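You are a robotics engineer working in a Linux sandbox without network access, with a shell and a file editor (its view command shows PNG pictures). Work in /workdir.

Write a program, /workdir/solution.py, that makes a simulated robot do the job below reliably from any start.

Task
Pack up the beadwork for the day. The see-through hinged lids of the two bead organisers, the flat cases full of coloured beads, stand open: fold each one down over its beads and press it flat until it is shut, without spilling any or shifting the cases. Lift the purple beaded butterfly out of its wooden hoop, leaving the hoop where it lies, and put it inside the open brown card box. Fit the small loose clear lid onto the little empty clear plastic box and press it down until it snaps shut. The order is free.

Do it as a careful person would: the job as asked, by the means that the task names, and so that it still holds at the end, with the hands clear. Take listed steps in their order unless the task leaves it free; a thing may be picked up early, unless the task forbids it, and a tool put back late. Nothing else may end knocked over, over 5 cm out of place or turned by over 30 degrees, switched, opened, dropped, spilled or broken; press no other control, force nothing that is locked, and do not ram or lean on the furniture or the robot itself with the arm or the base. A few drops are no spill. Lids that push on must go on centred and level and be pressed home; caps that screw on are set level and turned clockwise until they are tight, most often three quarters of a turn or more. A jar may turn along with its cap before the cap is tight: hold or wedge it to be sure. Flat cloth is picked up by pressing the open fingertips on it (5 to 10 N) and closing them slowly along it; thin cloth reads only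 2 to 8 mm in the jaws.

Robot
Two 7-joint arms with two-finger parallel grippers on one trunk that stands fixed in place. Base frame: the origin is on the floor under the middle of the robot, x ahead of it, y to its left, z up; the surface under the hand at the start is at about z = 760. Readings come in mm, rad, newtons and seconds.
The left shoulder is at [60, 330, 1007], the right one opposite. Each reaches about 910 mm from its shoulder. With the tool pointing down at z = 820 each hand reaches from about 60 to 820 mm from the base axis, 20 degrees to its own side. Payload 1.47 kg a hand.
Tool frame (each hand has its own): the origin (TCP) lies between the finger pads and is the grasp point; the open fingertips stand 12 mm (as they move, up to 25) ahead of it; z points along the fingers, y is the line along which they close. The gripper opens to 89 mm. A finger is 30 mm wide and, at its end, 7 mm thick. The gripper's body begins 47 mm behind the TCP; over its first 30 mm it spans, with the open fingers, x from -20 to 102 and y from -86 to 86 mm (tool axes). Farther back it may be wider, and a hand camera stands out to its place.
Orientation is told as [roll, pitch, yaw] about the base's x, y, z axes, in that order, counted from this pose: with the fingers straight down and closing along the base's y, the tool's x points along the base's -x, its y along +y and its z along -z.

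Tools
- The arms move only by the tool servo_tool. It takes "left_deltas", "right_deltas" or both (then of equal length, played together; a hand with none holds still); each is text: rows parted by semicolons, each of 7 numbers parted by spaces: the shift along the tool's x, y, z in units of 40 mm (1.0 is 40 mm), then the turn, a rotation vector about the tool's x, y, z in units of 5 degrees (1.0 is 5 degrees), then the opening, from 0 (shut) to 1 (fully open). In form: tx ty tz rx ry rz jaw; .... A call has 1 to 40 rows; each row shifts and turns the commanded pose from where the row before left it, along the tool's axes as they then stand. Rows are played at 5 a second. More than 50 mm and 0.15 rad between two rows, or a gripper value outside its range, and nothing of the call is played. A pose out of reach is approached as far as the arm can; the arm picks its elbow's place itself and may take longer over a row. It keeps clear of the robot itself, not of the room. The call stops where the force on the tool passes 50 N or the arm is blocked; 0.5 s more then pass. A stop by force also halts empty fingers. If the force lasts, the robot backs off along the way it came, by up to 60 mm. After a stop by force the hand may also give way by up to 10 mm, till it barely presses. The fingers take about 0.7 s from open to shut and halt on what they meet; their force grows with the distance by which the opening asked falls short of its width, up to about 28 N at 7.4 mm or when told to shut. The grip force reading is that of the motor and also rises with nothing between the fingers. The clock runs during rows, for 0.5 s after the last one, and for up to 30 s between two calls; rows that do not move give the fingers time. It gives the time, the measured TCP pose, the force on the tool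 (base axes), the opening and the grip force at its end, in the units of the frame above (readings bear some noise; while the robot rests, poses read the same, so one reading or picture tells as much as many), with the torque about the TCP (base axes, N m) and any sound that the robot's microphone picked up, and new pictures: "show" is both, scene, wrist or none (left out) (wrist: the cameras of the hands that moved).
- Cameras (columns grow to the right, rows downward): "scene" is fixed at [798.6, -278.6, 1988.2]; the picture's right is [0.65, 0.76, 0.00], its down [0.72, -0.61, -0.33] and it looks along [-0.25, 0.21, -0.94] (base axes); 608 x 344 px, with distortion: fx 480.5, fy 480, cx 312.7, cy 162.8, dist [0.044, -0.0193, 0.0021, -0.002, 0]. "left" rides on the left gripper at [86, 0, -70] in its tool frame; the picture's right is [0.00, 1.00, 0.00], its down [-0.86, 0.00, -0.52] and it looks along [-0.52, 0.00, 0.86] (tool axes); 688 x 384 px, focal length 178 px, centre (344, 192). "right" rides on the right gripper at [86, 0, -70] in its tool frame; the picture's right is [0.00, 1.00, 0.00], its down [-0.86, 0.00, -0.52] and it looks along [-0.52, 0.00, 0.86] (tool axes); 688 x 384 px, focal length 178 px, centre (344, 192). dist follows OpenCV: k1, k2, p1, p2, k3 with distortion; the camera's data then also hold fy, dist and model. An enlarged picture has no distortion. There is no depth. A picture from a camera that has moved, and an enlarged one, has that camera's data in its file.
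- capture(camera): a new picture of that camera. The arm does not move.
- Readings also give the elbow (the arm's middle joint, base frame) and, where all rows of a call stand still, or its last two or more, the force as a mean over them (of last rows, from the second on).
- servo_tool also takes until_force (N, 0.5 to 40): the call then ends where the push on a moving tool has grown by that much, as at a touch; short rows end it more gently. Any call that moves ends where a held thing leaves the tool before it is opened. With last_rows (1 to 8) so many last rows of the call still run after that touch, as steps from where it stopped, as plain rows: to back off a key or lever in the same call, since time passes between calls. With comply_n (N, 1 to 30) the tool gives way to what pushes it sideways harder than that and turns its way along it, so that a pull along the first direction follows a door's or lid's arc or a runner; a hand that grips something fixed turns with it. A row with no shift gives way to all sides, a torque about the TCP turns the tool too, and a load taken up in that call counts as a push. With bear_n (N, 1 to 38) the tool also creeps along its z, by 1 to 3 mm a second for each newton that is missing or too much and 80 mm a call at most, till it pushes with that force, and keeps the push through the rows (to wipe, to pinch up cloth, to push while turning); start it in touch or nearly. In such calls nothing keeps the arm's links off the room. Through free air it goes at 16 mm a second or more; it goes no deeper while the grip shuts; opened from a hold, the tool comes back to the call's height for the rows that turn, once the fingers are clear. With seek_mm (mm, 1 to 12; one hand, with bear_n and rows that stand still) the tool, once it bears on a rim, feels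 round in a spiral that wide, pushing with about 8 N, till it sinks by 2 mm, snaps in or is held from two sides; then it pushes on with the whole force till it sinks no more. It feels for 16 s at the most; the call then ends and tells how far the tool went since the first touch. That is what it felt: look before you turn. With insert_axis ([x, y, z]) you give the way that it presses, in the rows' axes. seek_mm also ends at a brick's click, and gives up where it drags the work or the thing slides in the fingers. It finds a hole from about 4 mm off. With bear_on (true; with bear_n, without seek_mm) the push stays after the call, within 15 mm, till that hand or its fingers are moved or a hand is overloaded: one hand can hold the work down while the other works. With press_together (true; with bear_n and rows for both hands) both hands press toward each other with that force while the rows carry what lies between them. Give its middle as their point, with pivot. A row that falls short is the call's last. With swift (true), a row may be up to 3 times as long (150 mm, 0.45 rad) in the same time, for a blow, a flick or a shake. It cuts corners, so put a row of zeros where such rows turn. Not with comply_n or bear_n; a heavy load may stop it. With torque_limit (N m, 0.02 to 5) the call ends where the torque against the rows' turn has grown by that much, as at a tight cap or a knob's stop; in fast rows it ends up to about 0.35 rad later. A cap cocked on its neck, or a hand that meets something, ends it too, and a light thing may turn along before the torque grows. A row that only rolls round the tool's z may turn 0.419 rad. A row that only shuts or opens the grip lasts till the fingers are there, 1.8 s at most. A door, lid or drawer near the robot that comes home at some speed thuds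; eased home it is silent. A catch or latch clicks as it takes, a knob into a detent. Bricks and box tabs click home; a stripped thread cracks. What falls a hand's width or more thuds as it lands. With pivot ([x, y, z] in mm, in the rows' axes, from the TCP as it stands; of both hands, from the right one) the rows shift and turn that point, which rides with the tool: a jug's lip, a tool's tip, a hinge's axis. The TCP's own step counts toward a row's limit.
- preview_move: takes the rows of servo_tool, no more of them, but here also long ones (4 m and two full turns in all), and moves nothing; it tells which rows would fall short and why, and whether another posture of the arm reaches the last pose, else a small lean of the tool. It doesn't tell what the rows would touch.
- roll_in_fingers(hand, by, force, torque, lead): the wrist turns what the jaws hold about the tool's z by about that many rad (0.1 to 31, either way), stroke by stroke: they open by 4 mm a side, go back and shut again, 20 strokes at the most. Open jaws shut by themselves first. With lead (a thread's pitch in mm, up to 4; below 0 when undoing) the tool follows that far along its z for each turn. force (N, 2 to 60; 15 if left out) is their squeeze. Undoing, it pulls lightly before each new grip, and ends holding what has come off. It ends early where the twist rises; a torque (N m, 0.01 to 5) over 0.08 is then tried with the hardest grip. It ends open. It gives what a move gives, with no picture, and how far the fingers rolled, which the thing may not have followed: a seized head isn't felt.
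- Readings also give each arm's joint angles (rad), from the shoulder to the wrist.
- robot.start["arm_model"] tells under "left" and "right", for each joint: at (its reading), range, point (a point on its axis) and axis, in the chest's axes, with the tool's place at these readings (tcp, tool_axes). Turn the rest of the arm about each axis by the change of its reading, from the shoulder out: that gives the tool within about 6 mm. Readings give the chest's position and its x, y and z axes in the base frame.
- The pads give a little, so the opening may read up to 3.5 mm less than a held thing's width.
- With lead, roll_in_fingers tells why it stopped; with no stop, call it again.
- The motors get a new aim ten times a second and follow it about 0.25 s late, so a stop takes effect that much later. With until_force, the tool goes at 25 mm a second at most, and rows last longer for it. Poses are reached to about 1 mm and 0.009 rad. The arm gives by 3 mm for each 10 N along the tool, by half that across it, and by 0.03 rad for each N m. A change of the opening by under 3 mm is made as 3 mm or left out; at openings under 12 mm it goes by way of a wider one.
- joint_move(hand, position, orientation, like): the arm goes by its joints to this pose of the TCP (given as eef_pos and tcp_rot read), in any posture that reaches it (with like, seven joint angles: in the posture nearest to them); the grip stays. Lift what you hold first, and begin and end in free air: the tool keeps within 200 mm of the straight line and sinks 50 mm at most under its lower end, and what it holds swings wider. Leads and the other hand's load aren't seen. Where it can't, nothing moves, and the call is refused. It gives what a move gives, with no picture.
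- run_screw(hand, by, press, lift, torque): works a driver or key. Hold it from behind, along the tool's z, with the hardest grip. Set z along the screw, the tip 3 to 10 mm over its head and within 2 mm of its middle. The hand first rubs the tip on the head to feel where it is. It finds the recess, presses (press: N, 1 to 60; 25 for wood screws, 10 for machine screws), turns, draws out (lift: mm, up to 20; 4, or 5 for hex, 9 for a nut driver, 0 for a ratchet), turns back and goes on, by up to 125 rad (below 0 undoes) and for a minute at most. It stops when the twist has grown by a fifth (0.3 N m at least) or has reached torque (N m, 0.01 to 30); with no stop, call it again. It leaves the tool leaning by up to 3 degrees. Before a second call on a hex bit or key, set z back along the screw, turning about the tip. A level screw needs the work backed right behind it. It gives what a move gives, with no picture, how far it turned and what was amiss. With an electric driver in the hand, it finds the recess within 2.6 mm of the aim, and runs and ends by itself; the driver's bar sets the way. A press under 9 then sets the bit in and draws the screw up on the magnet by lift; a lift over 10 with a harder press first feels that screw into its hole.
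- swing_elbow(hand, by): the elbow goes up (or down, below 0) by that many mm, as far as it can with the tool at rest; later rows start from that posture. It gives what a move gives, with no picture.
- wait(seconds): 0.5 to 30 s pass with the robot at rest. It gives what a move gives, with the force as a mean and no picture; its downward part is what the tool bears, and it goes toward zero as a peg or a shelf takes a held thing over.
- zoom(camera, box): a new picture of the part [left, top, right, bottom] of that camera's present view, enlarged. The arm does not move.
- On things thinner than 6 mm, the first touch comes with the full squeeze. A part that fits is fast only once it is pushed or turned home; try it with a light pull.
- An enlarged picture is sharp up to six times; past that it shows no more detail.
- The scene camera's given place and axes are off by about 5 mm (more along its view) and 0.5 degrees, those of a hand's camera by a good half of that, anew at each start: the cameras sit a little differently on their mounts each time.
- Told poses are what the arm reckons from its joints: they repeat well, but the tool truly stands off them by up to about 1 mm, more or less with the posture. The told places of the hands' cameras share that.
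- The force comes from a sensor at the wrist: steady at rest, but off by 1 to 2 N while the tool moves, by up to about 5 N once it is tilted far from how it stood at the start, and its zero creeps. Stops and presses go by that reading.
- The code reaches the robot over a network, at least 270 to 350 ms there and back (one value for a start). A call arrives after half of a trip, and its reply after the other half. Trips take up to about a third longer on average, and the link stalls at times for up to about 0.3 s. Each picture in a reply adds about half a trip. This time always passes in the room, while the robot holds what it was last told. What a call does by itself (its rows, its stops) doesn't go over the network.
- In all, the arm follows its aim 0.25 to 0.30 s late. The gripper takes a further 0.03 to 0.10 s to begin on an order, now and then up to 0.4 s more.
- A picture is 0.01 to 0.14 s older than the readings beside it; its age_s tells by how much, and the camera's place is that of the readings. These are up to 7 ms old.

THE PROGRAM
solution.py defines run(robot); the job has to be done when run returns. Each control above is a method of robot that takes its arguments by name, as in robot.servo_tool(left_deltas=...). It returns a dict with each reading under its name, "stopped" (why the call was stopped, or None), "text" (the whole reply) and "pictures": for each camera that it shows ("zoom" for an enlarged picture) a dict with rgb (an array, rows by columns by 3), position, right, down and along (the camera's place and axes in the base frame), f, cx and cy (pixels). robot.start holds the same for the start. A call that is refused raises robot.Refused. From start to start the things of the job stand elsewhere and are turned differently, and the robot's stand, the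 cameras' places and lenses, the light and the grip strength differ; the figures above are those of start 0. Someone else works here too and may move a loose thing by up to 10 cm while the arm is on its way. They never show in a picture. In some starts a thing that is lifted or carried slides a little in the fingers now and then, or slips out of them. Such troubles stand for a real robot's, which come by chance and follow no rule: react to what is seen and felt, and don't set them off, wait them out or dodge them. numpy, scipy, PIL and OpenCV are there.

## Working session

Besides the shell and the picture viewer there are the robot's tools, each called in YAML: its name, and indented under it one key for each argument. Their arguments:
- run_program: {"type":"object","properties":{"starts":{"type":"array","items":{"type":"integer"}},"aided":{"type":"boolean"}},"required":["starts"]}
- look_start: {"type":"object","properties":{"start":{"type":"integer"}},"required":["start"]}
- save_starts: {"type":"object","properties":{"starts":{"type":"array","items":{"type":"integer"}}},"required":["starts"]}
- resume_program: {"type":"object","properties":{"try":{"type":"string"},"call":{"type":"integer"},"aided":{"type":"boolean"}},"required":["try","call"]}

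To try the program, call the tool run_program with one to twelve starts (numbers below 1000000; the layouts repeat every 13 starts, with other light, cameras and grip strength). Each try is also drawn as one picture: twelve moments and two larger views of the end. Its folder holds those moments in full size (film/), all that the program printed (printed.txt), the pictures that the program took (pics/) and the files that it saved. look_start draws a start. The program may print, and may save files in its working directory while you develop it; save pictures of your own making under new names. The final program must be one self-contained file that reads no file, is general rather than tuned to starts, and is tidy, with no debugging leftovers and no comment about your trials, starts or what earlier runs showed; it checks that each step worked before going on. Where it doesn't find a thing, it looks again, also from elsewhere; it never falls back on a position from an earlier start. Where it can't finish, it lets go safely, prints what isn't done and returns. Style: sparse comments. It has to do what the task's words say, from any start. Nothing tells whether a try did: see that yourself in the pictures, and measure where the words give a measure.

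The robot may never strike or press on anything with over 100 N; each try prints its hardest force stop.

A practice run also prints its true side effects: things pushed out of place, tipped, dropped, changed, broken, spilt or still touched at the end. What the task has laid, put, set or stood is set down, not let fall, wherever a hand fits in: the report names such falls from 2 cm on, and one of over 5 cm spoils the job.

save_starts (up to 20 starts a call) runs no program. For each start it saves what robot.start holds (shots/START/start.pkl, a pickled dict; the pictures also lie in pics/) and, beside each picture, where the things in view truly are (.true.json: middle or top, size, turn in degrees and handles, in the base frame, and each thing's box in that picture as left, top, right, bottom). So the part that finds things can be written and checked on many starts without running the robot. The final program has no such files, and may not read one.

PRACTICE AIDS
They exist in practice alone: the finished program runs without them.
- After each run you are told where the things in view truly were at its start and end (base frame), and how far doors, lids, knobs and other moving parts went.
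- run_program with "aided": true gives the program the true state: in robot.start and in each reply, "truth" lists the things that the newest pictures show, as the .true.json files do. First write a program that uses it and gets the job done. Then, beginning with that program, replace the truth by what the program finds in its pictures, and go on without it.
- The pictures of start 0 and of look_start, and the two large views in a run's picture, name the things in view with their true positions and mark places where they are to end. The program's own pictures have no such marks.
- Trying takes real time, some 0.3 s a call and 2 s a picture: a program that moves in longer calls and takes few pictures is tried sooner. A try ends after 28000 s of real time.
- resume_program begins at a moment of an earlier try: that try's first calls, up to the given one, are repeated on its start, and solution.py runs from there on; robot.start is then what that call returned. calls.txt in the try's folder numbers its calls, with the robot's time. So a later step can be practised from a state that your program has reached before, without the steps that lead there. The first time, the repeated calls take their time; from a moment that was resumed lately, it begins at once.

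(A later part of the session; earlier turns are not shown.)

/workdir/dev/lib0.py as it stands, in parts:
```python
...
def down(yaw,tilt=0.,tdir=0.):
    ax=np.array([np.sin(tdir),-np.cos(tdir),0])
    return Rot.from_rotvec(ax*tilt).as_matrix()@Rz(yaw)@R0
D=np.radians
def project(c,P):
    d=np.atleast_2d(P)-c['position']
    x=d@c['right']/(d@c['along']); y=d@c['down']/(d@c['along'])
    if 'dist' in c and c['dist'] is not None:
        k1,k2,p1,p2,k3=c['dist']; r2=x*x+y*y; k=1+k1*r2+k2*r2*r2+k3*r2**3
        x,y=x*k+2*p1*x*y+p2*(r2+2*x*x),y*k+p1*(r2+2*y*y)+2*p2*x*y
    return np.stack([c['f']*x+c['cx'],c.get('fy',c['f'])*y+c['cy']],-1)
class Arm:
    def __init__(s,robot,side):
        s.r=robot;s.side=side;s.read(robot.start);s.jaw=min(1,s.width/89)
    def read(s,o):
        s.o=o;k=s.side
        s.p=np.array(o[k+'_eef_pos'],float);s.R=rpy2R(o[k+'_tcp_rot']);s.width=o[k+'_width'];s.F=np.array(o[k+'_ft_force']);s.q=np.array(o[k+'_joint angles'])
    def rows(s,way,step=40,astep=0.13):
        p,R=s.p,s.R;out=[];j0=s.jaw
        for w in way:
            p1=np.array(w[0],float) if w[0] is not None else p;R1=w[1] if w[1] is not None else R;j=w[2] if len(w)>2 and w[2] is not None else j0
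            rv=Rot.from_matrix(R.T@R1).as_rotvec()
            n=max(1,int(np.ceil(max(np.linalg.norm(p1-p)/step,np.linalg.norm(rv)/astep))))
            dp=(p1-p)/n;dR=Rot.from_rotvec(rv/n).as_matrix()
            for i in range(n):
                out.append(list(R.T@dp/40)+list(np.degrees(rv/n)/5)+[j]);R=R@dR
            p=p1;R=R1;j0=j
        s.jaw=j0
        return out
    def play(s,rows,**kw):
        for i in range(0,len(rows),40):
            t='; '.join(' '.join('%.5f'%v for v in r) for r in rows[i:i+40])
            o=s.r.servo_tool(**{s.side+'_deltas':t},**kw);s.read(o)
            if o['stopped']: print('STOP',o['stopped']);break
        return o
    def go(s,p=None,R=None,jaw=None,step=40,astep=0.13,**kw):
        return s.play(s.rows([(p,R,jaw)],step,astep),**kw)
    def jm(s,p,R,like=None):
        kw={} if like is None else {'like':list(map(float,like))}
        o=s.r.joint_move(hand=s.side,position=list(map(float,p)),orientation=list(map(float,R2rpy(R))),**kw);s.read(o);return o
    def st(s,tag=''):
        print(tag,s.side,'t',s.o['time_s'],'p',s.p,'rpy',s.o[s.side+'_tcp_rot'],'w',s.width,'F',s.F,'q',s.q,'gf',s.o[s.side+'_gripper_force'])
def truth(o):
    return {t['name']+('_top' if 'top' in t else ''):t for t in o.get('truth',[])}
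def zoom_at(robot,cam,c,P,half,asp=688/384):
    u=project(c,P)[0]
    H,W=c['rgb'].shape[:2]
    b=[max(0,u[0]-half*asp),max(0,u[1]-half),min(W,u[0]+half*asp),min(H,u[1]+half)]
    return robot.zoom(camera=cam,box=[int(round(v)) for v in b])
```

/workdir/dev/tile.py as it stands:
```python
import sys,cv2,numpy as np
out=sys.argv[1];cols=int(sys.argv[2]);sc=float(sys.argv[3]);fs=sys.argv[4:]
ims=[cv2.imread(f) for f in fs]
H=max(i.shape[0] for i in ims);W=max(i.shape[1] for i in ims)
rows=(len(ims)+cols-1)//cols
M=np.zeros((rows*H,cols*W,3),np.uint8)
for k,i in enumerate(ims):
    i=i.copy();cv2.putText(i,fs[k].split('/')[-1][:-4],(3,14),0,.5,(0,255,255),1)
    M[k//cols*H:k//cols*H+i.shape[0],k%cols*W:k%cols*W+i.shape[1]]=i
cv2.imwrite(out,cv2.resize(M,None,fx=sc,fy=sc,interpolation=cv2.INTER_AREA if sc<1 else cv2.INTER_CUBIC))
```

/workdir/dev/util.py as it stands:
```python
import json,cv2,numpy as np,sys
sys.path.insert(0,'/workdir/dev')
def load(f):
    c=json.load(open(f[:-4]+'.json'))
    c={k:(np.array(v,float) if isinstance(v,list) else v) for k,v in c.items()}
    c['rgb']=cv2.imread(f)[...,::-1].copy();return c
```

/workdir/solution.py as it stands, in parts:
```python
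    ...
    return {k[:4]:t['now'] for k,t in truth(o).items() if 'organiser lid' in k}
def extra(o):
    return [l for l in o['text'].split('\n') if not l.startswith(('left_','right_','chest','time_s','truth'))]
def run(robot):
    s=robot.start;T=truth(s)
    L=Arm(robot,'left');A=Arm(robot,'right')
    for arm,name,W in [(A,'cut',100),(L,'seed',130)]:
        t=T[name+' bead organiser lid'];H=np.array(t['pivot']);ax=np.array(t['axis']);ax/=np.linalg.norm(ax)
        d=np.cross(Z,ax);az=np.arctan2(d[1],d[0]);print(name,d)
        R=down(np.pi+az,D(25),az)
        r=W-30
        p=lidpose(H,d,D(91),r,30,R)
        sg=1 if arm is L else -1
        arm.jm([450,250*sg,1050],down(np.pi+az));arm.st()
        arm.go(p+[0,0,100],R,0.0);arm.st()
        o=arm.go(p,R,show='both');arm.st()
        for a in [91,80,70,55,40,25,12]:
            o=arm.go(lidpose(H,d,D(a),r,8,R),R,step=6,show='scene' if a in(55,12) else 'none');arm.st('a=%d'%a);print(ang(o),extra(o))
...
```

```bash
cd /workdir; cat runs/004*/printed.txt | cut -c1-260
```

```text
cut [ 0.6869158   0.72673701 -0.        ]
 right t 2.9 p [ 450.1 -250.1 1050.2] rpy [-0.004, 0.0, -2.325] w 88.7 F [-0.3  0.2  0.1] q [-0.269 -0.3    0.405  2.082  0.124  1.34  -0.724] gf 0.1
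 right t 5.1 p [ 625.4 -100.2  972.9] rpy [0.005, 0.431, -2.326] w 0.0 F [0.  0.6 0.4] q [-0.134  0.244  0.51   1.901  0.117  0.642 -0.555] gf 19.5
 right t 6.7 p [624.6 -98.3 872.3] rpy [0.0, 0.442, -2.328] w 0.0 F [-0.2  0.4  0. ] q [-0.096  0.401  0.475  2.016  0.072  0.374 -0.564] gf 19.4
a=91 right t 8.7 p [640.8 -84.1 873.4] rpy [0.002, 0.442, -2.328] w 0.0 F [-0.2  0.4  0. ] q [-0.044  0.454  0.442  1.93   0.033  0.403 -0.52 ] gf 19.4
{'cut ': 91.0, 'seed': 91.0} ["right joints allow a turn about the tool's z of: [4.014, -3.142]"]
a=80 right t 10.1 p [650.9 -72.1 876. ] rpy [-0.004, 0.433, -2.33] w 0.0 F [-0.4  0.3 -0.2] q [-0.005  0.49   0.421  1.859  0.009  0.442 -0.485] gf 19.5
{'cut ': 81.7, 'seed': 91.0} ["right joints allow a turn about the tool's z of: [4.014, -3.142]"]
a=70 right t 11.5 p [659.4 -61.5 875.6] rpy [-0.004, 0.433, -2.331] w 0.0 F [-0.1  0.   0. ] q [ 0.026  0.525  0.405  1.805 -0.01   0.459 -0.461] gf 19.6
{'cut ': 72.2, 'seed': 91.0} ["right joints allow a turn about the tool's z of: [4.014, -3.142]"]
a=55 right t 13.2 p [674.5 -46.8 870.9] rpy [0.009, 0.436, -2.325] w 0.0 F [0.  0.4 0.1] q [ 0.079  0.586  0.374  1.719 -0.045  0.469 -0.428] gf 19.8
{'cut ': 1.5, 'seed': 91.0} ["right joints allow a turn about the tool's z of: [4.014, -3.142]"]
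a=40 right t 15.0 p [688.  -33.9 857.9] rpy [0.0, 0.44, -2.329] w 0.0 F [-0.4  0.2  0.1] q [ 0.11   0.661  0.358  1.635 -0.059  0.476 -0.414] gf 19.3
{'cut ': 1.5, 'seed': 91.0} ["right joints allow a turn about the tool's z of: [4.014, -3.142]"]
a=25 right t 16.6 p [696.4 -22.8 840.3] rpy [-0.007, 0.431, -2.33] w 0.0 F [0.1 0.1 0.2] q [ 0.143  0.731  0.34   1.566 -0.073  0.483 -0.398] gf 19.5
{'cut ': 1.5, 'seed': 91.0} ["right joints allow a turn about the tool's z of: [4.014, -3.142]"]
a=12 right t 18.1 p [701.5 -18.7 829.2] rpy [-0.002, 0.44, -2.328] w 0.0 F [-0.2  0.   0. ] q [ 0.157  0.766  0.332  1.545 -0.08   0.461 -0.396] gf 19.9
{'cut ': 1.5, 'seed': 91.0} ["right joints allow a turn about the tool's z of: [4.014, -3.142]"]
STOP stopped in row 9 (right hand): the force on the tool changed by as much as was asked; the commanded pose now lies on the row's line, as far along as the tool got
f=3 right t 20.7 p [701.4 -19.  816.8] rpy [0.007, 0.434, -2.325] w 0.0 F [-0.1  0.2  0.3] q [ 0.168  0.785  0.318  1.545 -0.091  0.44  -0.391] gf 17.6
{'cut ': 1.5, 'seed': 91.0} ["right joints allow a turn about the tool's z of: [4.014, -3.142]", "stopped in row 9 (right hand): the force on the tool changed by as much as was asked; the commanded pose now lies on the row's line, as far along as the tool got"
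 right t 22.0 p [701.4 -18.9 816.9] rpy [0.007, 0.434, -2.325] w 0.0 F [-0.3 -0.1  0.1] q [ 0.168  0.785  0.318  1.545 -0.091  0.44  -0.389] gf 19.7
STOP stopped in row 4 (right hand): the force on the tool changed by as much as was asked; the commanded pose now lies on the row's line, as far along as the tool got
f=5 right t 23.6 p [701.6 -18.9 816.8] rpy [0.007, 0.434, -2.325] w 0.0 F [-0.1 -0.2  0.3] q [ 0.168  0.787  0.318  1.543 -0.091  0.44  -0.389] gf 17.8
{'cut ': 1.4, 'seed': 91.0} ["right joints allow a turn about the tool's z of: [4.014, -3.142]", "stopped in row 4 (right hand): the force on the tool changed by as much as was asked; the commanded pose now lies on the row's line, as far along as the tool got"
 right t 24.9 p [701.6 -18.8 816.8] rpy [0.007, 0.434, -2.325] w 0.0 F [-0.1  0.2  0.2] q [ 0.168  0.787  0.318  1.543 -0.091  0.44  -0.389] gf 18.0
STOP stopped in row 4 (right hand): the force on the tool changed by as much as was asked; the commanded pose now lies on the row's line, as far along as the tool got
f=5 right t 26.5 p [701.8 -18.8 816.8] rpy [0.007, 0.434, -2.325] w 0.0 F [-0.2 -0.1  0.4] q [ 0.168  0.787  0.318  1.543 -0.091  0.442 -0.389] gf 17.9
{'cut ': 1.4, 'seed': 91.0} ["right joints allow a turn about the tool's z of: [4.014, -3.142]", "stopped in row 4 (right hand): the force on the tool changed by as much as was asked; the commanded pose now lies on the row's line, as far along as the tool got"
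 right t 27.8 p [701.8 -18.8 816.8] rpy [-0.002, 0.438, -2.328] w 0.0 F [0.2 0.2 0.4] q [ 0.159  0.789  0.326  1.543 -0.084  0.44  -0.396] gf 18.1
STOP stopped in row 4 (right hand): the force on the tool changed by as much as was asked; the commanded pose now lies on the row's line, as far along as the tool got
f=5 right t 29.3 p [701.8 -18.9 816.7] rpy [-0.002, 0.438, -2.328] w 0.0 F [0.  0.1 0.6] q [ 0.159  0.789  0.326  1.543 -0.084  0.442 -0.396] gf 18.2
{'cut ': 1.4, 'seed': 91.0} ["right joints allow a turn about the tool's z of: [4.014, -3.142]", "stopped in row 4 (right hand): the force on the tool changed by as much as was asked; the commanded pose now lies on the row's line, as far along as the tool got"
 right t 30.6 p [701.8 -18.8 816.8] rpy [-0.002, 0.438, -2.328] w 0.0 F [-0.1  0.   0.2] q [ 0.159  0.789  0.326  1.543 -0.084  0.44  -0.396] gf 18.2
STOP stopped in row 4 (right hand): the force on the tool changed by as much as was asked; the commanded pose now lies on the row's line, as far along as the tool got
f=5 right t 32.1 p [701.4 -18.9 816.7] rpy [-0.002, 0.438, -2.328] w 0.0 F [0.  0.1 0.7] q [ 0.159  0.789  0.326  1.545 -0.084  0.44  -0.396] gf 18.2
{'cut ': 1.4, 'seed': 91.0} ["right joints allow a turn about the tool's z of: [4.014, -3.142]", "stopped in row 4 (right hand): the force on the tool changed by as much as was asked; the commanded pose now lies on the row's line, as far along as the tool got"
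 right t 33.4 p [701.5 -18.9 816.8] rpy [-0.002, 0.438, -2.328] w 0.0 F [-0.1  0.   0.3] q [ 0.159  0.789  0.326  1.545 -0.084  0.44  -0.396] gf 17.9
{'cut ': 1.4, 'seed': 91.0} ["right joints allow a turn about the tool's z of: [4.014, -3.142]"]
seed [ 0.73172157 -0.68160366  0.        ]
 left t 41.4 p [ 449.9  250.3 1049.4] rpy [0.002, 0.0, 2.391] w 88.7 F [ 0.2 -0.3  0.4] q [-0.262 -0.302  0.4    2.086  0.12   1.337 -0.658] gf 0.1
 left t 43.0 p [ 589.5  273.  1004.2] rpy [0.0, 0.435, 2.387] w 0.0 F [0.9 0.4 0.3] q [-0.264 -0.031  0.276  2.086  0.419  0.801 -0.991] gf 18.1
 left t 44.5 p [588.9 273.7 902.5] rpy [0.002, 0.435, 2.396] w 0.0 F [0.2 0.2 0. ] q [-0.239  0.11   0.288  2.229  0.506  0.525 -1.108] gf 17.9
a=91 left t 46.4 p [605.3 256.9 903.4] rpy [-0.007, 0.438, 2.393] w 0.0 F [0.2 0.2 0.4] q [-0.208  0.157  0.293  2.175  0.459  0.506 -1.042] gf 18.0
{'cut ': 1.4, 'seed': 91.0} ["left joints allow a turn about the tool's z of: [2.094, -4.189]"]
a=80 left t 48.1 p [620.  244.3 905.7] rpy [0.002, 0.433, 2.389] w 0.0 F [ 0.7  0.2 -0.1] q [-0.185  0.204  0.29   2.107  0.414  0.529 -0.99 ] gf 18.4
{'cut ': 1.4, 'seed': 81.9} ["left joints allow a turn about the tool's z of: [2.967, -4.189]"]
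a=70 left t 49.7 p [634.6 231.2 903.2] rpy [0.005, 0.442, 2.391] w 0.0 F [0.3 0.3 0.1] q [-0.161  0.257  0.29   2.053  0.393  0.522 -0.955] gf 17.8
{'cut ': 1.4, 'seed': 66.8} ["left joints allow a turn about the tool's z of: [3.142, -4.189]"]
a=55 left t 51.6 p [655.1 211.8 894.7] rpy [-0.007, 0.435, 2.393] w 0.0 F [0.8 0.4 0.2] q [-0.103  0.335  0.271  1.977  0.321  0.499 -0.866] gf 17.9
{'cut ': 1.4, 'seed': 0.9} ["left joints allow a turn about the tool's z of: [3.142, -4.189]"]
a=40 left t 53.6 p [672.3 194.6 877.3] rpy [0.0, 0.442, 2.388] w 0.0 F [0.7 0.5 0.3] q [-0.073  0.422  0.269  1.908  0.3    0.475 -0.845] gf 17.7
{'cut ': 1.4, 'seed': 0.9} ["left joints allow a turn about the tool's z of: [3.142, -4.189]"]
a=25 left t 55.6 p [685.8 183.2 853. ] rpy [0.005, 0.43, 2.398] w 0.0 F [ 0.5  0.1 -0.1] q [-0.03   0.511  0.246  1.843  0.265  0.454 -0.801] gf 18.1
{'cut ': 1.4, 'seed': 0.9} ["left joints allow a turn about the tool's z of: [2.967, -4.363]"]
a=12 left t 57.3 p [692.  176.9 836.1] rpy [0.0, 0.442, 2.387] w 0.0 F [ 0.5  0.4 -0.2] q [-0.026  0.562  0.253  1.826  0.267  0.41  -0.815] gf 17.8
{'cut ': 1.4, 'seed': 0.9} ["left joints allow a turn about the tool's z of: [2.967, -4.363]"]
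STOP stopped in row 13 (left hand): the force on the tool changed by as much as was asked; the commanded pose now lies on the row's line, as far along as the tool got
f=3 left t 60.7 p [692.7 177.4 816.2] rpy [-0.004, 0.433, 2.395] w 0.0 F [0.6 0.1 0.5] q [-0.012  0.602  0.243  1.822  0.258  0.375 -0.806] gf 17.6
{'cut ': 1.4, 'seed': 0.9} ["left joints allow a turn about the tool's z of: [3.142, -4.363]", "stopped in row 13 (left hand): the force on the tool changed by as much as was asked; the commanded pose now lies on the row's line, as far along as the tool got"]
 left t 62.0 p [691.9 176.8 816.4] rpy [-0.004, 0.433, 2.395] w 0.0 F [0.7 0.3 0.2] q [-0.012  0.599  0.244  1.827  0.258  0.374 -0.806] gf 18.1
STOP stopped in row 4 (left hand): the force on the tool changed by as much as was asked; the commanded pose now lies on the row's line, as far along as the tool got
f=5 left t 63.6 p [692.1 176.9 816.4] rpy [-0.004, 0.433, 2.395] w 0.0 F [0.5 0.3 0.5] q [-0.014  0.6    0.244  1.826  0.258  0.374 -0.806] gf 17.9
{'cut ': 1.4, 'seed': 0.9} ["left joints allow a turn about the tool's z of: [3.142, -4.363]", "stopped in row 4 (left hand): the force on the tool changed by as much as was asked; the commanded pose now lies on the row's line, as far along as the tool got"]
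 left t 64.8 p [692.1 176.9 816.4] rpy [-0.004, 0.433, 2.395] w 0.0 F [0.5 0.6 0.4] q [-0.012  0.6    0.244  1.826  0.258  0.374 -0.806] gf 18.0
STOP stopped in row 4 (left hand): the force on the tool changed by as much as was asked; the commanded pose now lies on the row's line, as far along as the tool got
f=5 left t 66.4 p [692.1 176.9 816.4] rpy [-0.004, 0.433, 2.395] w 0.0 F [0.5 0.2 0.3] q [-0.014  0.6    0.244  1.826  0.257  0.374 -0.806] gf 17.9
{'cut ': 1.3, 'seed': 0.9} ["left joints allow a turn about the tool's z of: [3.142, -4.363]", "stopped in row 4 (left hand): the force on the tool changed by as much as was asked; the commanded pose now lies on the row's line, as far along as the tool got"]
 left t 67.6 p [692.1 176.9 816.4] rpy [-0.004, 0.433, 2.395] w 0.0 F [0.6 0.4 0.4] q [-0.014  0.6    0.244  1.826  0.257  0.374 -0.806] gf 18.0
STOP stopped in row 4 (left hand): the force on the tool changed by as much as was asked; the commanded pose now lies on the row's line, as far along as the tool got
f=5 left t 69.2 p [692.1 176.9 816.4] rpy [-0.004, 0.433, 2.395] w 0.0 F [0.6 0.3 0.3] q [-0.014  0.6    0.244  1.826  0.257  0.374 -0.806] gf 17.9
{'cut ': 1.3, 'seed': 0.9} ["left joints allow a turn about the tool's z of: [3.142, -4.363]", "stopped in row 4 (left hand): the force on the tool changed by as much as was asked; the commanded pose now lies on the row's line, as far along as the tool got"]
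 left t 70.5 p [692.1 176.9 816.4] rpy [-0.004, 0.433, 2.395] w 0.0 F [0.3 0.3 0.4] q [-0.014  0.6    0.244  1.826  0.257  0.374 -0.806] gf 17.4
STOP stopped in row 4 (left hand): the force on the tool changed by as much as was asked; the commanded pose now lies on the row's line, as far along as the tool got
f=5 left t 72.0 p [692.2 176.9 816.4] rpy [-0.004, 0.433, 2.395] w 0.0 F [0.7 0.1 0.3] q [-0.014  0.6    0.246  1.826  0.257  0.374 -0.805] gf 18.6
{'cut ': 1.3, 'seed': 0.9} ["left joints allow a turn about the tool's z of: [2.967, -4.363]", "stopped in row 4 (left hand): the force on the tool changed by as much as was asked; the commanded pose now lies on the row's line, as far along as the tool got"]
 left t 73.2 p [692.2 176.9 816.4] rpy [-0.004, 0.433, 2.395] w 0.0 F [0.4 0.3 0.4] q [-0.014  0.6    0.246  1.826  0.257  0.374 -0.805] gf 18.6
{'cut ': 1.3, 'seed': 0.9} ["left joints allow a turn about the tool's z of: [2.967, -4.189]"]
{'cut bead organiser lid': ([697.0, -23.0, 787.0], None, None, [[729.0, 18.0, 784.0]]), 'seed bead organiser lid': ([678.0, 190.0, 787.0], None, None, [[695.0, 111.0, 783.0]]), 'seed bead organiser': ([679.0, 190.0, 775.0], 47.0, [187.0, 128.0, 21.0], None), '
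```

```bash
cd /workdir; python3 - <<'E'
s=open('dev/lib0.py').read()
s=s.replace("s.read(robot.start);s.jaw=min(1,s.width/89)","s.read(robot.start);s.jaw=min(1,s.width/89);s.sync()\n    def sync(s): s.cp,s.cR=s.p.copy(),s.R.copy()")
s=s.replace("p,R=s.p,s.R;out","p,R=s.cp,s.cR;out")
s=s.replace("        s.jaw=j0\n","        s.jaw=j0;s.cp,s.cR=p,R\n")
s=s.replace("if o['stopped']: print('STOP',o['stopped']);break","if o['stopped']:\n                if 'as much as was asked' not in o['stopped']: print('STOP',o['stopped'])\n                s.cp=s.p.copy();break")
s=s.replace("**kw);s.read(o);return o\n    def st","**kw);s.read(o);s.cp,s.cR=np.array(p,float),R;return o\n    def st")
s=s.replace("'p',s.p,'rpy',s.o[s.side+'_tcp_rot'],'w',s.width,'F',s.F,'q',s.q,'gf',s.o[s.side+'_gripper_force'])","'p',s.p,'err',np.round(s.p-s.cp,1),np.round(Rot.from_matrix(s.R@s.cR.T).as_rotvec()*1000).astype(int),'w',s.width,'F',s.F,'gf',s.o[s.side+'_gripper_force'],extra(s.o))")
s+='''
def extra(o):
    return [l[:150] for l in o['text'].split('\\n') if not l.startswith(('left_','right_','chest','time_s','truth','left joints','right joints','stopped in'))]
def ang(o):
    return {k[:4]:t['now'] for k,t in truth(o).items() if 'organiser lid' in k}
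Z=np.array([0,0,1.])
def camR_pose(P,yaw,dist,tilt=0.,tdir=0.):
    R=down(yaw,tilt,tdir)
    al=R@np.array([-0.516,0,0.857])
    return np.array(P)-al*dist-R@np.array([86,0,-70.]),R
def lidpose(H,d,a,r,h,R):
    u=np.cos(a)*d+np.sin(a)*Z;n=-np.sin(a)*d+np.cos(a)*Z
    s=15*abs(n@R[:,0])+7*abs(n@R[:,1])
    return H+r*u+(h+s)*n-25*R[:,2]
'''
open('dev/lib0.py','w').write(s)
E
cat > dev/e4.py <<'E'
def run(robot):
    s=robot.start;T=truth(s)
    L=Arm(robot,'left');A=Arm(robot,'right')
    for arm,name,W in [(A,'cut',100),(L,'seed',130)]:
        t=T[name+' bead organiser lid'];H=np.array(t['pivot']);ax=np.array(t['axis']);ax/=np.linalg.norm(ax)
        d=np.cross(Z,ax);az=np.arctan2(d[1],d[0])
        R=down(np.pi+az,D(25),az)
        r=W-30
        p=lidpose(H,d,D(91),r,30,R)
        sg=1 if arm is L else -1
        arm.jm([450,250*sg,1050],down(np.pi+az));arm.st()
        arm.go(p+[0,0,100],R,0.0);arm.st()
        o=arm.go(p,R);arm.st()
        o=arm.play(arm.rows([(lidpose(H,d,D(a),r,8,R),R) for a in [91,80,70,60]],step=8));arm.st();print(ang(o))
        o=arm.go(lidpose(H,d,0,W-2,20,R),R,show='both');arm.st();print(ang(o))
        c=o['pictures'][arm.side]
        zoom_at(robot,arm.side,c,H+d*W,60)
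        for f in [5,8,11,15,20,25,30]:
            o=arm.go(arm.p+[0,0,-30],R,step=2,until_force=f);arm.st('f=%d'%f);print(ang(o))
        o=arm.go(lidpose(H,d,0,W-2,20,R),R,show='both');print(ang(o))
        zoom_at(robot,arm.side,o['pictures'][arm.side],H+d*W,60)
        arm.go([450,250*sg,1050],down(np.pi+az))
    print({k:(t['centre'],t.get('yaw'),t.get('size'),t.get('handles')) for k,t in truth(o).items() if 'organiser' in k})
    L.go([700,100,1000],down(np.pi,D(25),0))
    for p,R in [([740,140,860],down(np.pi-D(20),D(35),-D(20))),([750,70,860],down(np.pi-D(20),D(35),-D(20))),([700,10,860],down(np.pi-D(20),D(35),-D(20))),([700,95,850],down(np.pi-D(20),D(50),-D(20))),([775,170,840],down(np.pi-D(100),D(45),-D(100)))]:
        o=L.go(p,R,show='wrist');L.st()
        zoom_at(robot,'left',o['pictures']['left'],[785,65,777],55)
    L.go([740,170,1000])
E
cat dev/lib0.py dev/e4.py > solution.py
```

```text
(no output)
```

run_program:
  starts: [2]
  aided: true

```text
start 2: the program ran to its end; ended at 88 s after 44 calls; force stops 0; side effects: none; picture: runs/005_start2/film.png
truly, at the start (base frame, mm): cut bead organiser lid middle [659.0, -63.0, 831.0], turned to 91.0 degrees (shut 0.0, open 180.0); seed bead organiser lid middle [626.0, 239.0, 846.0], turned to 91.0 degrees (shut 0.0, open 180.0); beaded felt butterfly middle [778.0, 65.0, 777.0], turned -90.0 degrees; brown gift box top [377.0, 292.0, 761.0], turned -80.0 degrees; small findings box middle [336.0, -181.0, 769.0], turned -19.0 degrees; small findings box lid middle [430.0, -110.0, 763.0], turned -90.0 degrees; brown gift box middle [377.0, 292.0, 777.0], turned -80.0 degrees; tailor's chalk middle [562.0, -244.0, 763.0], turned -55.0 degrees; seed bead organiser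 middle [679.0, 190.0, 775.0], turned 47.0 degrees; black felt sheet middle [674.0, 102.0, 764.0], turned -90.0 degrees; cut bead organiser middle [698.0, -22.0, 775.0], turned 137.0 degrees
truly, at the end (base frame, mm): cut bead organiser lid middle [700.0, -22.0, 786.0], turned to -0.0 degrees (shut 0.0, open 180.0); seed bead organiser lid middle [684.0, 188.0, 786.0], turned to -0.0 degrees (shut 0.0, open 180.0); beaded felt butterfly middle [781.0, 65.0, 777.0], turned -90.0 degrees; brown gift box top [377.0, 292.0, 761.0], turned -80.0 degrees; small findings box middle [336.0, -181.0, 769.0], turned -19.0 degrees; seed bead organiser middle [685.0, 188.0, 775.0], turned 49.0 degrees; purple felt offcut middle [769.0, 175.0, 765.0], turned -89.0 degrees; blue floss bobbin middle [808.0, 168.0, 767.0], turned -30.0 degrees; grid mat middle [708.0, 100.0, 761.0], turned -90.0 degrees; embroidery hoop inner ring middle [774.0, 81.0, 769.0], turned -93.0 degrees; embroidery hoop outer ring middle [780.0, 81.0, 769.0], turned -93.0 degrees; black felt sheet middle [675.0, 102.0, 764.0], turned -90.0 degrees; embroidery hoop thumbscrew middle [851.0, 87.0, 769.0], turned to 0.0 degrees (shut 0.0, open 1440.0); thimble middle [914.0, 205.0, 773.0], turned -90.0 degrees; cut bead organiser middle [702.0, -21.0, 775.0], turned 137.0 degrees; beading thread spool middle [925.0, 250.0, 784.0], turned -50.0 degrees
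truly, parts that move: cut bead organiser lid turns from 0 (shut) to 180 (open) degrees: 91 at the start, -0 to 91 on the way, -0 at the end; seed bead organiser lid turns from 0 (shut) to 180 (open) degrees: 91 at the start, -0 to 91 on the way, -0 at the end; embroidery hoop thumbscrew turns from 0 (shut) to 1440 (open) degrees: -0 at the start, -0 to -0 on the way, 0 at the end
seed': 91.0}
{'cut ': -0.0, 'seed': 91.0}
 left t 37.9 p [ 450.2  249.8 1050.1] err [ 0.2 -0.2  0.1] [-5  3  1] w 88.7 F [ 0.5 -0.4  0. ] gf 0.1 []
 left t 39.5 p [ 588.5  272.7 1003.6] err [-0.5 -0.5  0.7] [ 1  4 -1] w 0.0 F [0.6 0.2 0.2] gf 18.0 []
 left t 41.0 p [589. 273. 903.] err [-0.  -0.2  0.1] [ 1  1 -1] w 0.0 F [0.7 0.2 0. ] gf 17.8 []
 left t 44.2 p [647.7 217.6 898.6] err [-0.6 -0.3  0. ] [ 1  1 -1] w 0.0 F [0.6 0.  0.1] gf 17.7 []
{'cut ': -0.0, 'seed': 2.4}
 left t 45.7 p [715.9 155.1 830.1] err [-0.   0.1  0.1] [ 2  2 -1] w 0.0 F [1.2 0.4 0.3] gf 18.0 []
{'cut ': -0.0, 'seed': 2.4}
f=5 left t 49.0 p [715.8 155.1 818.9] err [0. 0. 0.] [ 1  1 -1] w 0.0 F [0.7 0.1 0.5] gf 18.2 []
{'cut ': -0.0, 'seed': 1.6}
f=8 left t 50.7 p [715.9 155.1 818.9] err [0. 0. 0.] [ 1  1 -1] w 0.0 F [0.7 0.1 0.5] gf 17.7 []
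{'cut ': -0.0, 'seed': 1.6}
f=11 left t 52.6 p [716.6 155.  819.2] err [0. 0. 0.] [ 1  1 -1] w 0.0 F [0.3 0.2 0.6] gf 17.7 []
{'cut ': -0.0, 'seed': 1.6}
f=15 left t 55.0 p [716.5 154.9 819.2] err [0. 0. 0.] [ 2 -4  1] w 0.0 F [0.4 0.1 1.1] gf 18.7 []
{'cut ': -0.0, 'seed': 1.5}
f=20 left t 57.6 p [716.3 155.2 817.6] err [0. 0. 0.] [-1 -5  3] w 0.0 F [0.6 0.  0.2] gf 18.0 ['heard: thud']
{'cut ': -0.0, 'seed': -0.0}
f=25 left t 60.8 p [716.8 155.4 814.9] err [0. 0. 0.] [ 0 -2  2] w 0.0 F [0.6 0.2 1.9] gf 17.7 []
{'cut ': -0.0, 'seed': -0.0}
f=30 left t 64.1 p [717.4 154.8 815. ] err [0. 0. 0.] [ 2 -4  3] w 0.0 F [1.2 0.2 3. ] gf 17.7 []
{'cut ': -0.0, 'seed': -0.0}
{'cut ': -0.0, 'seed': -0.0}
{'cut bead organiser lid': ([700.0, -22.0, 786.0], None, None, [[732.0, 19.0, 781.0]]), 'seed bead organiser lid': ([684.0, 188.0, 786.0], None, None, [[702.0, 109.0, 781.0]]), 'seed bead organiser': ([685.0, 188.0, 775.0], 49.0, [187.0, 128.0, 21.0], None), 'cut bead organiser': ([702.0, -21.0, 775.0], 137.0, [246.0, 98.0, 21.0], None)}
 left t 73.8 p [738.8 140.1 858.6] err [-1.2  0.1 -1.4] [2 1 2] w 0.0 F [0.4 0.  0. ] gf 18.9 []
 left t 75.6 p [748.7  70.1 858.2] err [-1.3  0.1 -1.8] [4 3 1] w 0.0 F [ 0.5  0.1 -0.4] gf 18.6 []
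 left t 78.2 p [699.1  10.6 858.6] err [-0.9  0.6 -1.4] [2 1 1] w 0.0 F [ 0.5 -0.1  0. ] gf 18.0 []
 left t 80.2 p [699.   94.2 848.8] err [-1.  -0.8 -1.2] [-2  2 -2] w 0.0 F [ 0.9  0.  -0.9] gf 17.8 []
 left t 85.0 p [768.3 164.9 840.5] err [-6.7 -5.1  0.5] [-6 -4 96] w 0.0 F [ 1.1  0.3 -0.3] gf 18.2 ['left hand out of reach, approached as far as the arm can: row 11 (row 11: the arm is stretched; short by 7.0 mm and 0.087 rad)']
```

```bash
cd /workdir; cat runs/005*/printed.txt | cut -c1-260;  python3 dev/tile.py dev/t.png 3 0.8 $(ls runs/005_start2/pics/*zoom.png)
```

```text
 right t 2.9 p [ 450.1 -250.1 1050.2] err [ 0.1 -0.1  0.2] [3 3 3] w 88.7 F [-0.3  0.2  0.1] gf 0.1 []
 right t 5.1 p [625.1 -99.6 972.3] err [ 0.2 -0.3 -0.6] [0 2 1] w 0.0 F [-0.2  0.5  0. ] gf 19.5 []
 right t 6.7 p [625.  -99.6 872.3] err [ 0.1 -0.3 -0.6] [ 0 -2  1] w 0.0 F [-0.2  0.4  0. ] gf 19.4 []
 right t 9.3 p [669.8 -52.2 872.8] err [-0.1 -0.5  0.2] [ 0 -2  1] w 0.0 F [-0.2  0.2  0. ] gf 19.6 []
{'cut ': 38.5, 'seed': 91.0}
 right t 10.9 p [722.4   4.3 829.5] err [-0.7 -0.2 -0.5] [ 1 -1  2] w 0.0 F [-0.3  0.8  0. ] gf 19.1 []
{'cut ': 1.5, 'seed': 91.0}
f=5 right t 14.1 p [723.    4.3 817.8] err [0. 0. 0.] [ 1 -4 -1] w 0.0 F [0.1 0.5 0.7] gf 17.9 []
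{'cut ': 1.5, 'seed': 91.0}
f=8 right t 16.1 p [723.4   4.4 815.5] err [0. 0. 0.] [ 0 -2 -1] w 0.0 F [-0.1  0.3  0.9] gf 18.3 ['heard: thud']
{'cut ': -0.0, 'seed': 91.0}
f=11 right t 18.1 p [723.8   4.6 815.7] err [0. 0. 0.] [ 0 -2 -1] w 0.0 F [-0.3  0.1  0.7] gf 18.0 []
{'cut ': -0.0, 'seed': 91.0}
f=15 right t 20.5 p [723.8   4.9 815.7] err [0. 0. 0.] [ 3 -9  0] w 0.0 F [-0.1  0.4  1.1] gf 18.1 []
{'cut ': -0.0, 'seed': 91.0}
f=20 right t 23.2 p [723.9   5.  815.7] err [0. 0. 0.] [ 3 -9  0] w 0.0 F [-0.2  0.1  2.6] gf 18.4 []
{'cut ': -0.0, 'seed': 91.0}
f=25 right t 26.4 p [724.3   5.1 815.5] err [0. 0. 0.] [ 0 -2 -1] w 0.0 F [-0.1  0.1  3.2] gf 18.0 []
{'cut ': -0.0, 'seed': 91.0}
f=30 right t 29.9 p [724.5   5.3 815.5] err [0. 0. 0.] [ 0 -6 -2] w 0.0 F [0.7 0.6 2.9] gf 18.0 []
{'cut ': -0.0, 'seed': 91.0}
{'cut ': -0.0, 'seed': 91.0}
 left t 37.9 p [ 450.2  249.8 1050.1] err [ 0.2 -0.2  0.1] [-5  3  1] w 88.7 F [ 0.5 -0.4  0. ] gf 0.1 []
 left t 39.5 p [ 588.5  272.7 1003.6] err [-0.5 -0.5  0.7] [ 1  4 -1] w 0.0 F [0.6 0.2 0.2] gf 18.0 []
 left t 41.0 p [589. 273. 903.] err [-0.  -0.2  0.1] [ 1  1 -1] w 0.0 F [0.7 0.2 0. ] gf 17.8 []
 left t 44.2 p [647.7 217.6 898.6] err [-0.6 -0.3  0. ] [ 1  1 -1] w 0.0 F [0.6 0.  0.1] gf 17.7 []
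{'cut ': -0.0, 'seed': 2.4}
 left t 45.7 p [715.9 155.1 830.1] err [-0.   0.1  0.1] [ 2  2 -1] w 0.0 F [1.2 0.4 0.3] gf 18.0 []
{'cut ': -0.0, 'seed': 2.4}
f=5 left t 49.0 p [715.8 155.1 818.9] err [0. 0. 0.] [ 1  1 -1] w 0.0 F [0.7 0.1 0.5] gf 18.2 []
{'cut ': -0.0, 'seed': 1.6}
f=8 left t 50.7 p [715.9 155.1 818.9] err [0. 0. 0.] [ 1  1 -1] w 0.0 F [0.7 0.1 0.5] gf 17.7 []
{'cut ': -0.0, 'seed': 1.6}
f=11 left t 52.6 p [716.6 155.  819.2] err [0. 0. 0.] [ 1  1 -1] w 0.0 F [0.3 0.2 0.6] gf 17.7 []
{'cut ': -0.0, 'seed': 1.6}
f=15 left t 55.0 p [716.5 154.9 819.2] err [0. 0. 0.] [ 2 -4  1] w 0.0 F [0.4 0.1 1.1] gf 18.7 []
{'cut ': -0.0, 'seed': 1.5}
f=20 left t 57.6 p [716.3 155.2 817.6] err [0. 0. 0.] [-1 -5  3] w 0.0 F [0.6 0.  0.2] gf 18.0 ['heard: thud']
{'cut ': -0.0, 'seed': -0.0}
f=25 left t 60.8 p [716.8 155.4 814.9] err [0. 0. 0.] [ 0 -2  2] w 0.0 F [0.6 0.2 1.9] gf 17.7 []
{'cut ': -0.0, 'seed': -0.0}
f=30 left t 64.1 p [717.4 154.8 815. ] err [0. 0. 0.] [ 2 -4  3] w 0.0 F [1.2 0.2 3. ] gf 17.7 []
{'cut ': -0.0, 'seed': -0.0}
{'cut ': -0.0, 'seed': -0.0}
{'cut bead organiser lid': ([700.0, -22.0, 786.0], None, None, [[732.0, 19.0, 781.0]]), 'seed bead organiser lid': ([684.0, 188.0, 786.0], None, None, [[702.0, 109.0, 781.0]]), 'seed bead organiser': ([685.0, 188.0, 775.0], 49.0, [187.0, 128.0, 21.0], None), '
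 left t 73.8 p [738.8 140.1 858.6] err [-1.2  0.1 -1.4] [2 1 2] w 0.0 F [0.4 0.  0. ] gf 18.9 []
 left t 75.6 p [748.7  70.1 858.2] err [-1.3  0.1 -1.8] [4 3 1] w 0.0 F [ 0.5  0.1 -0.4] gf 18.6 []
 left t 78.2 p [699.1  10.6 858.6] err [-0.9  0.6 -1.4] [2 1 1] w 0.0 F [ 0.5 -0.1  0. ] gf 18.0 []
 left t 80.2 p [699.   94.2 848.8] err [-1.  -0.8 -1.2] [-2  2 -2] w 0.0 F [ 0.9  0.  -0.9] gf 17.8 []
 left t 85.0 p [768.3 164.9 840.5] err [-6.7 -5.1  0.5] [-6 -4 96] w 0.0 F [ 1.1  0.3 -0.3] gf 18.2 ['left hand out of reach, approached as far as the arm can: row 11 (row 11: the arm is stretched; short by 7.0 mm and 0.087 rad)']
```

View /workdir/dev/t.png

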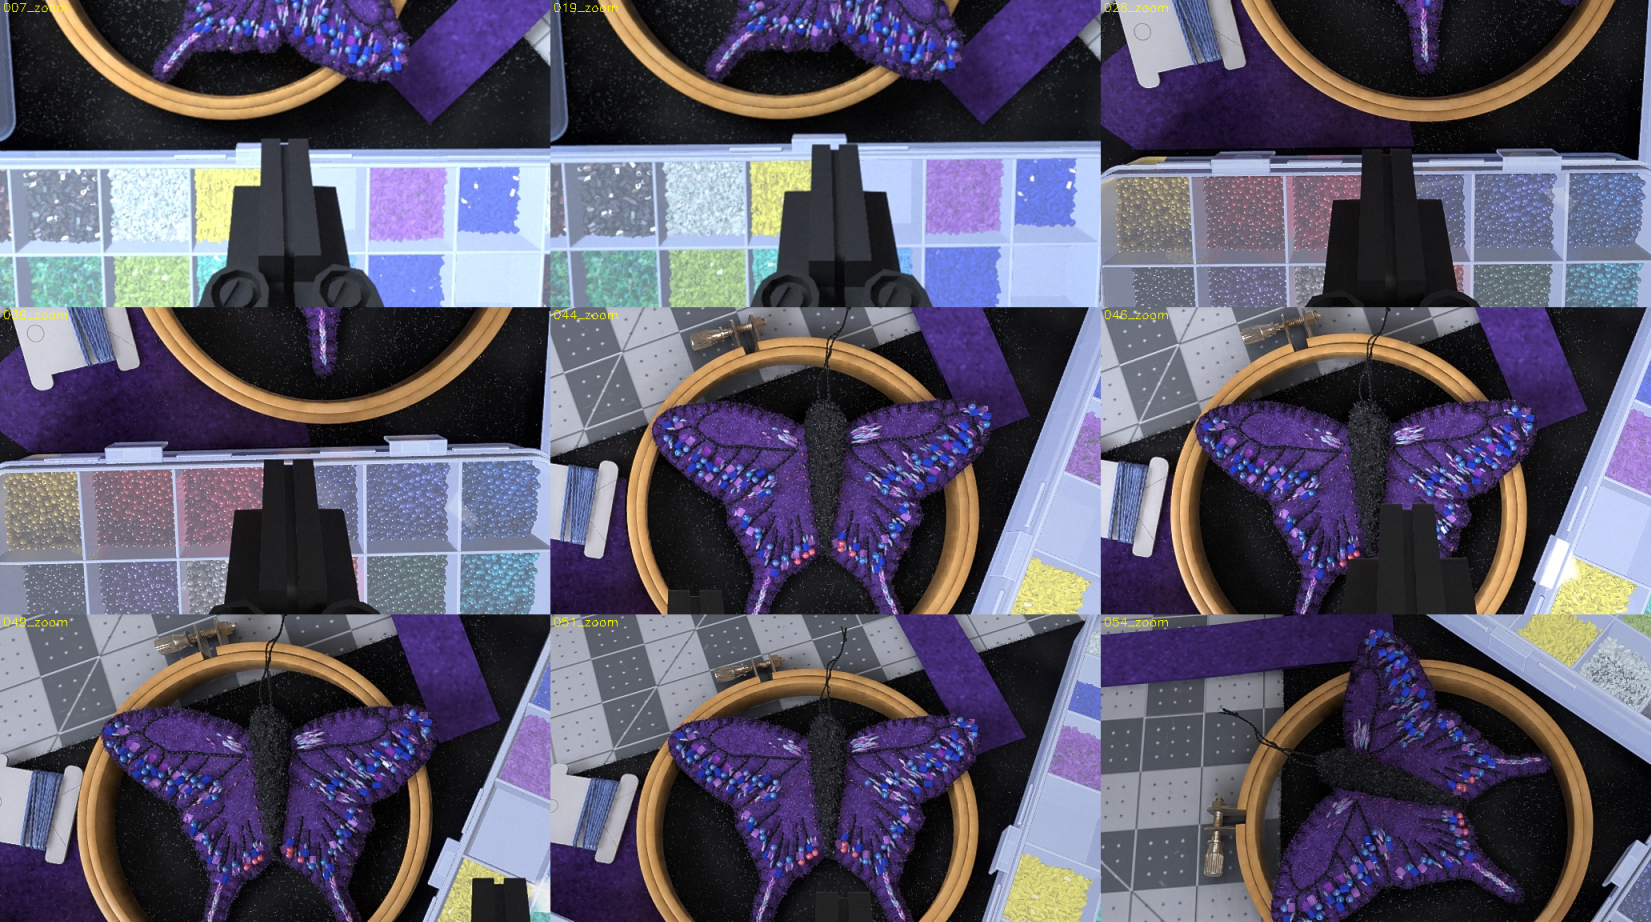

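```bash
cd /workdir; cat > dev/st.py <<'E'
from util import *
from lib0 import *
cs=[load(f'runs/005_start2/pics/{n}_zoom.png') for n in ['044','046','049','051','054']]
res=0.3
a=D(-20);ex=np.array([np.cos(a),np.sin(a),0]);ey=np.array([-np.sin(a),np.cos(a),0]);C=np.array([785,65,0.])
xs=np.arange(60,-65,-res);ys=np.arange(80,-80,-res)
U,V=np.meshgrid(xs,ys,indexing='ij')
B=C+U[...,None]*ex+V[...,None]*ey
def warp(c,z):
    u=project(c,(B+z*Z).reshape(-1,3)).reshape(U.shape+(2,)).astype(np.float32)-0.5
    return cv2.remap(c['rgb'],u[...,0],u[...,1],cv2.INTER_LINEAR)
zs=np.arange(758,798,0.5);S=[]
def nz(w):
    g=np.log(w.astype(np.float32).mean(2)+10);g=cv2.GaussianBlur(g,(0,0),1)-cv2.GaussianBlur(g,(0,0),5);return g
for z in zs:
    g=[nz(warp(c,z)) for c in cs[:3]]
    bl=lambda x:cv2.GaussianBlur(x,(0,0),5)
    S.append(sum(bl(g[i]*g[j])/np.sqrt(bl(g[i]**2)*bl(g[j]**2)+1e-9) for i,j in[(0,1),(1,2),(0,2)]))
S=np.array(S);Hh=zs[S.argmax(0)];Q=S.max(0)
w=warp(cs[0],778)[...,::-1];im=cv2.resize(w,None,fx=2.4,fy=2.4)
for i in range(10,U.shape[0],14):
    for j in range(10,U.shape[1],14):
        if Q[i,j]>1.3: cv2.putText(im,'%.0f'%(Hh[i,j]-700),(int(j*2.4)-8,int(i*2.4)+5),0,.45,(0,255,0),1)
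cv2.imwrite('dev/t2.png',im)
E
python3 dev/st.py
```

```text
(no output)
```

View /workdir/dev/t2.png

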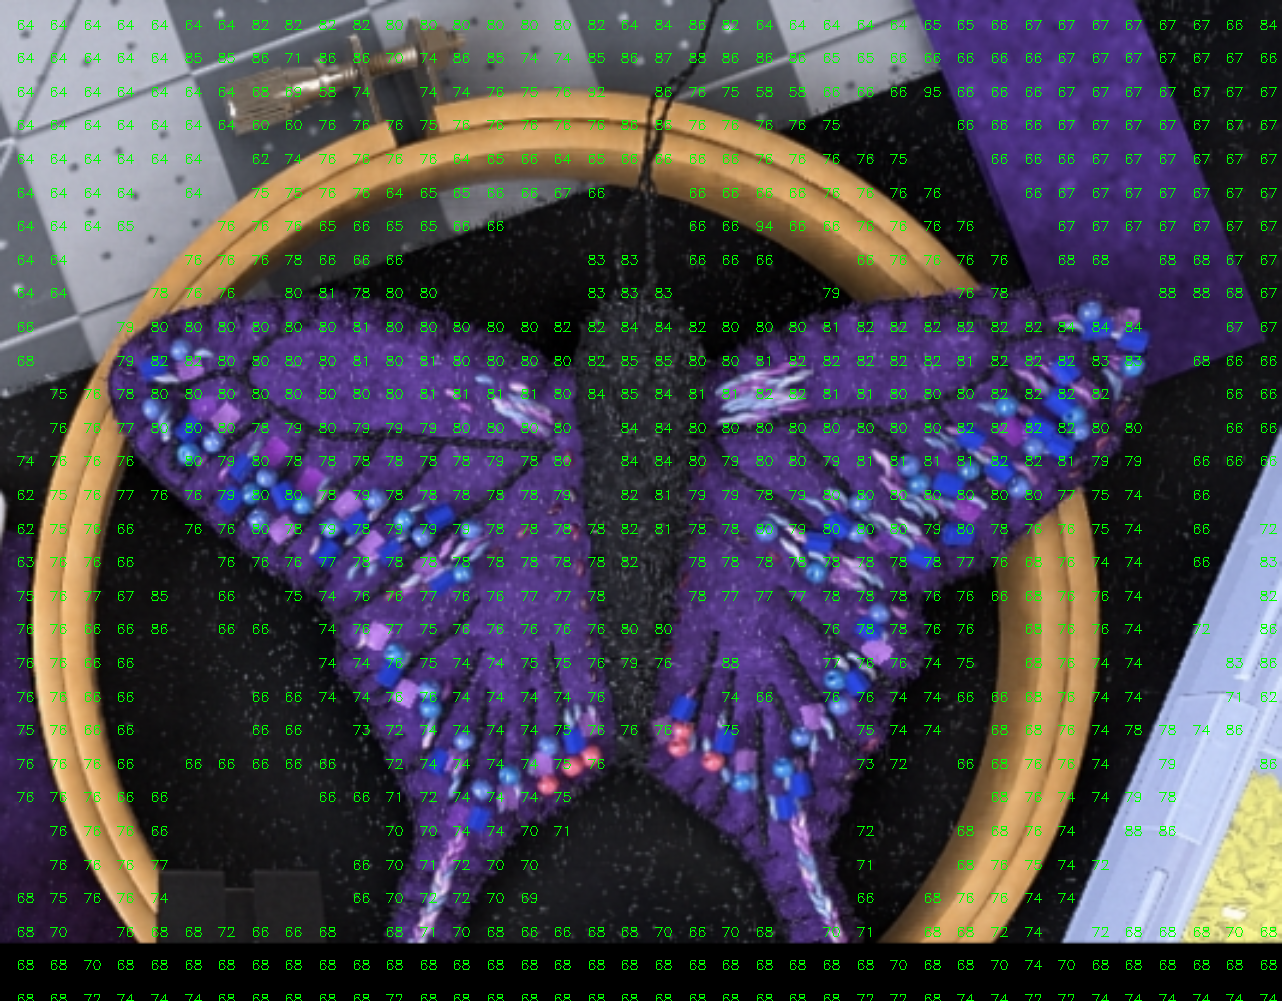

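```bash
cd /workdir; sed -n '28,44p' runs/005_start2/calls.txt | tr '\n' ';'; cat > dev/e5.py <<'E'
def bf(o):
    T=truth(o);return [(k[:18],t['centre'],t.get('yaw'),t.get('tilt'),t.get('size')) for k,t in T.items() if 'butterfly' in k or 'outer ring' in k]
def run(robot):
    L=Arm(robot,'left');L.st()
    a=D(-20);ex=np.array([np.cos(a),np.sin(a),0]);ey=np.array([-np.sin(a),np.cos(a),0]);C=np.array([785,65,0.])
    R=down(np.pi+a,D(35),a)
    corner=C+0*ex+0.5*ey+776.5*Z
    p=corner-R@np.array([-15,0,25.])
    L.go([700,100,1000],R,0.33)
    o=L.go(p+20*Z,R,show='wrist');L.st()
    zoom_at(robot,'left',o['pictures']['left'],corner,60)
    o=L.go(p-12*Z,R,step=1.5,until_force=1.5);L.st();print(p,bf(o))
    o=L.go(None,None,0.0,show='wrist');L.st();print(bf(o))
    zoom_at(robot,'left',o['pictures']['left'],corner,60)
    o=L.go(L.p+15*Z,step=3,show='wrist');L.st();print(bf(o))
    o=L.go(L.p+80*Z,step=15,show='both');L.st();print(bf(o))
    zoom_at(robot,'scene',o['pictures']['scene'],L.p,40)
    o=L.go([500,200,950],down(np.pi+a,D(25),a),show='both');L.st();print(bf(o))
    o=L.go([500,200,950],down(np.pi+a-1.5,D(25),a-1.5),show='both');L.st();print(bf(o))
    zoom_at(robot,'scene',o['pictures']['scene'],L.p,40)
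E
cat dev/lib0.py dev/e5.py > solution.py
```

```text
28 60.8 s servo_tool;29 64.1 s servo_tool;30 65.3 s servo_tool;31 65.9 s zoom;32 68.7 s servo_tool;33 71.3 s servo_tool;34 73.8 s servo_tool;35 74.2 s zoom;36 75.6 s servo_tool;37 76.0 s zoom;38 78.2 s servo_tool;39 78.7 s zoom;40 80.2 s servo_tool;41 80.7 s zoom;42 85.0 s servo_tool;43 85.4 s zoom;44 87.4 s servo_tool;
```

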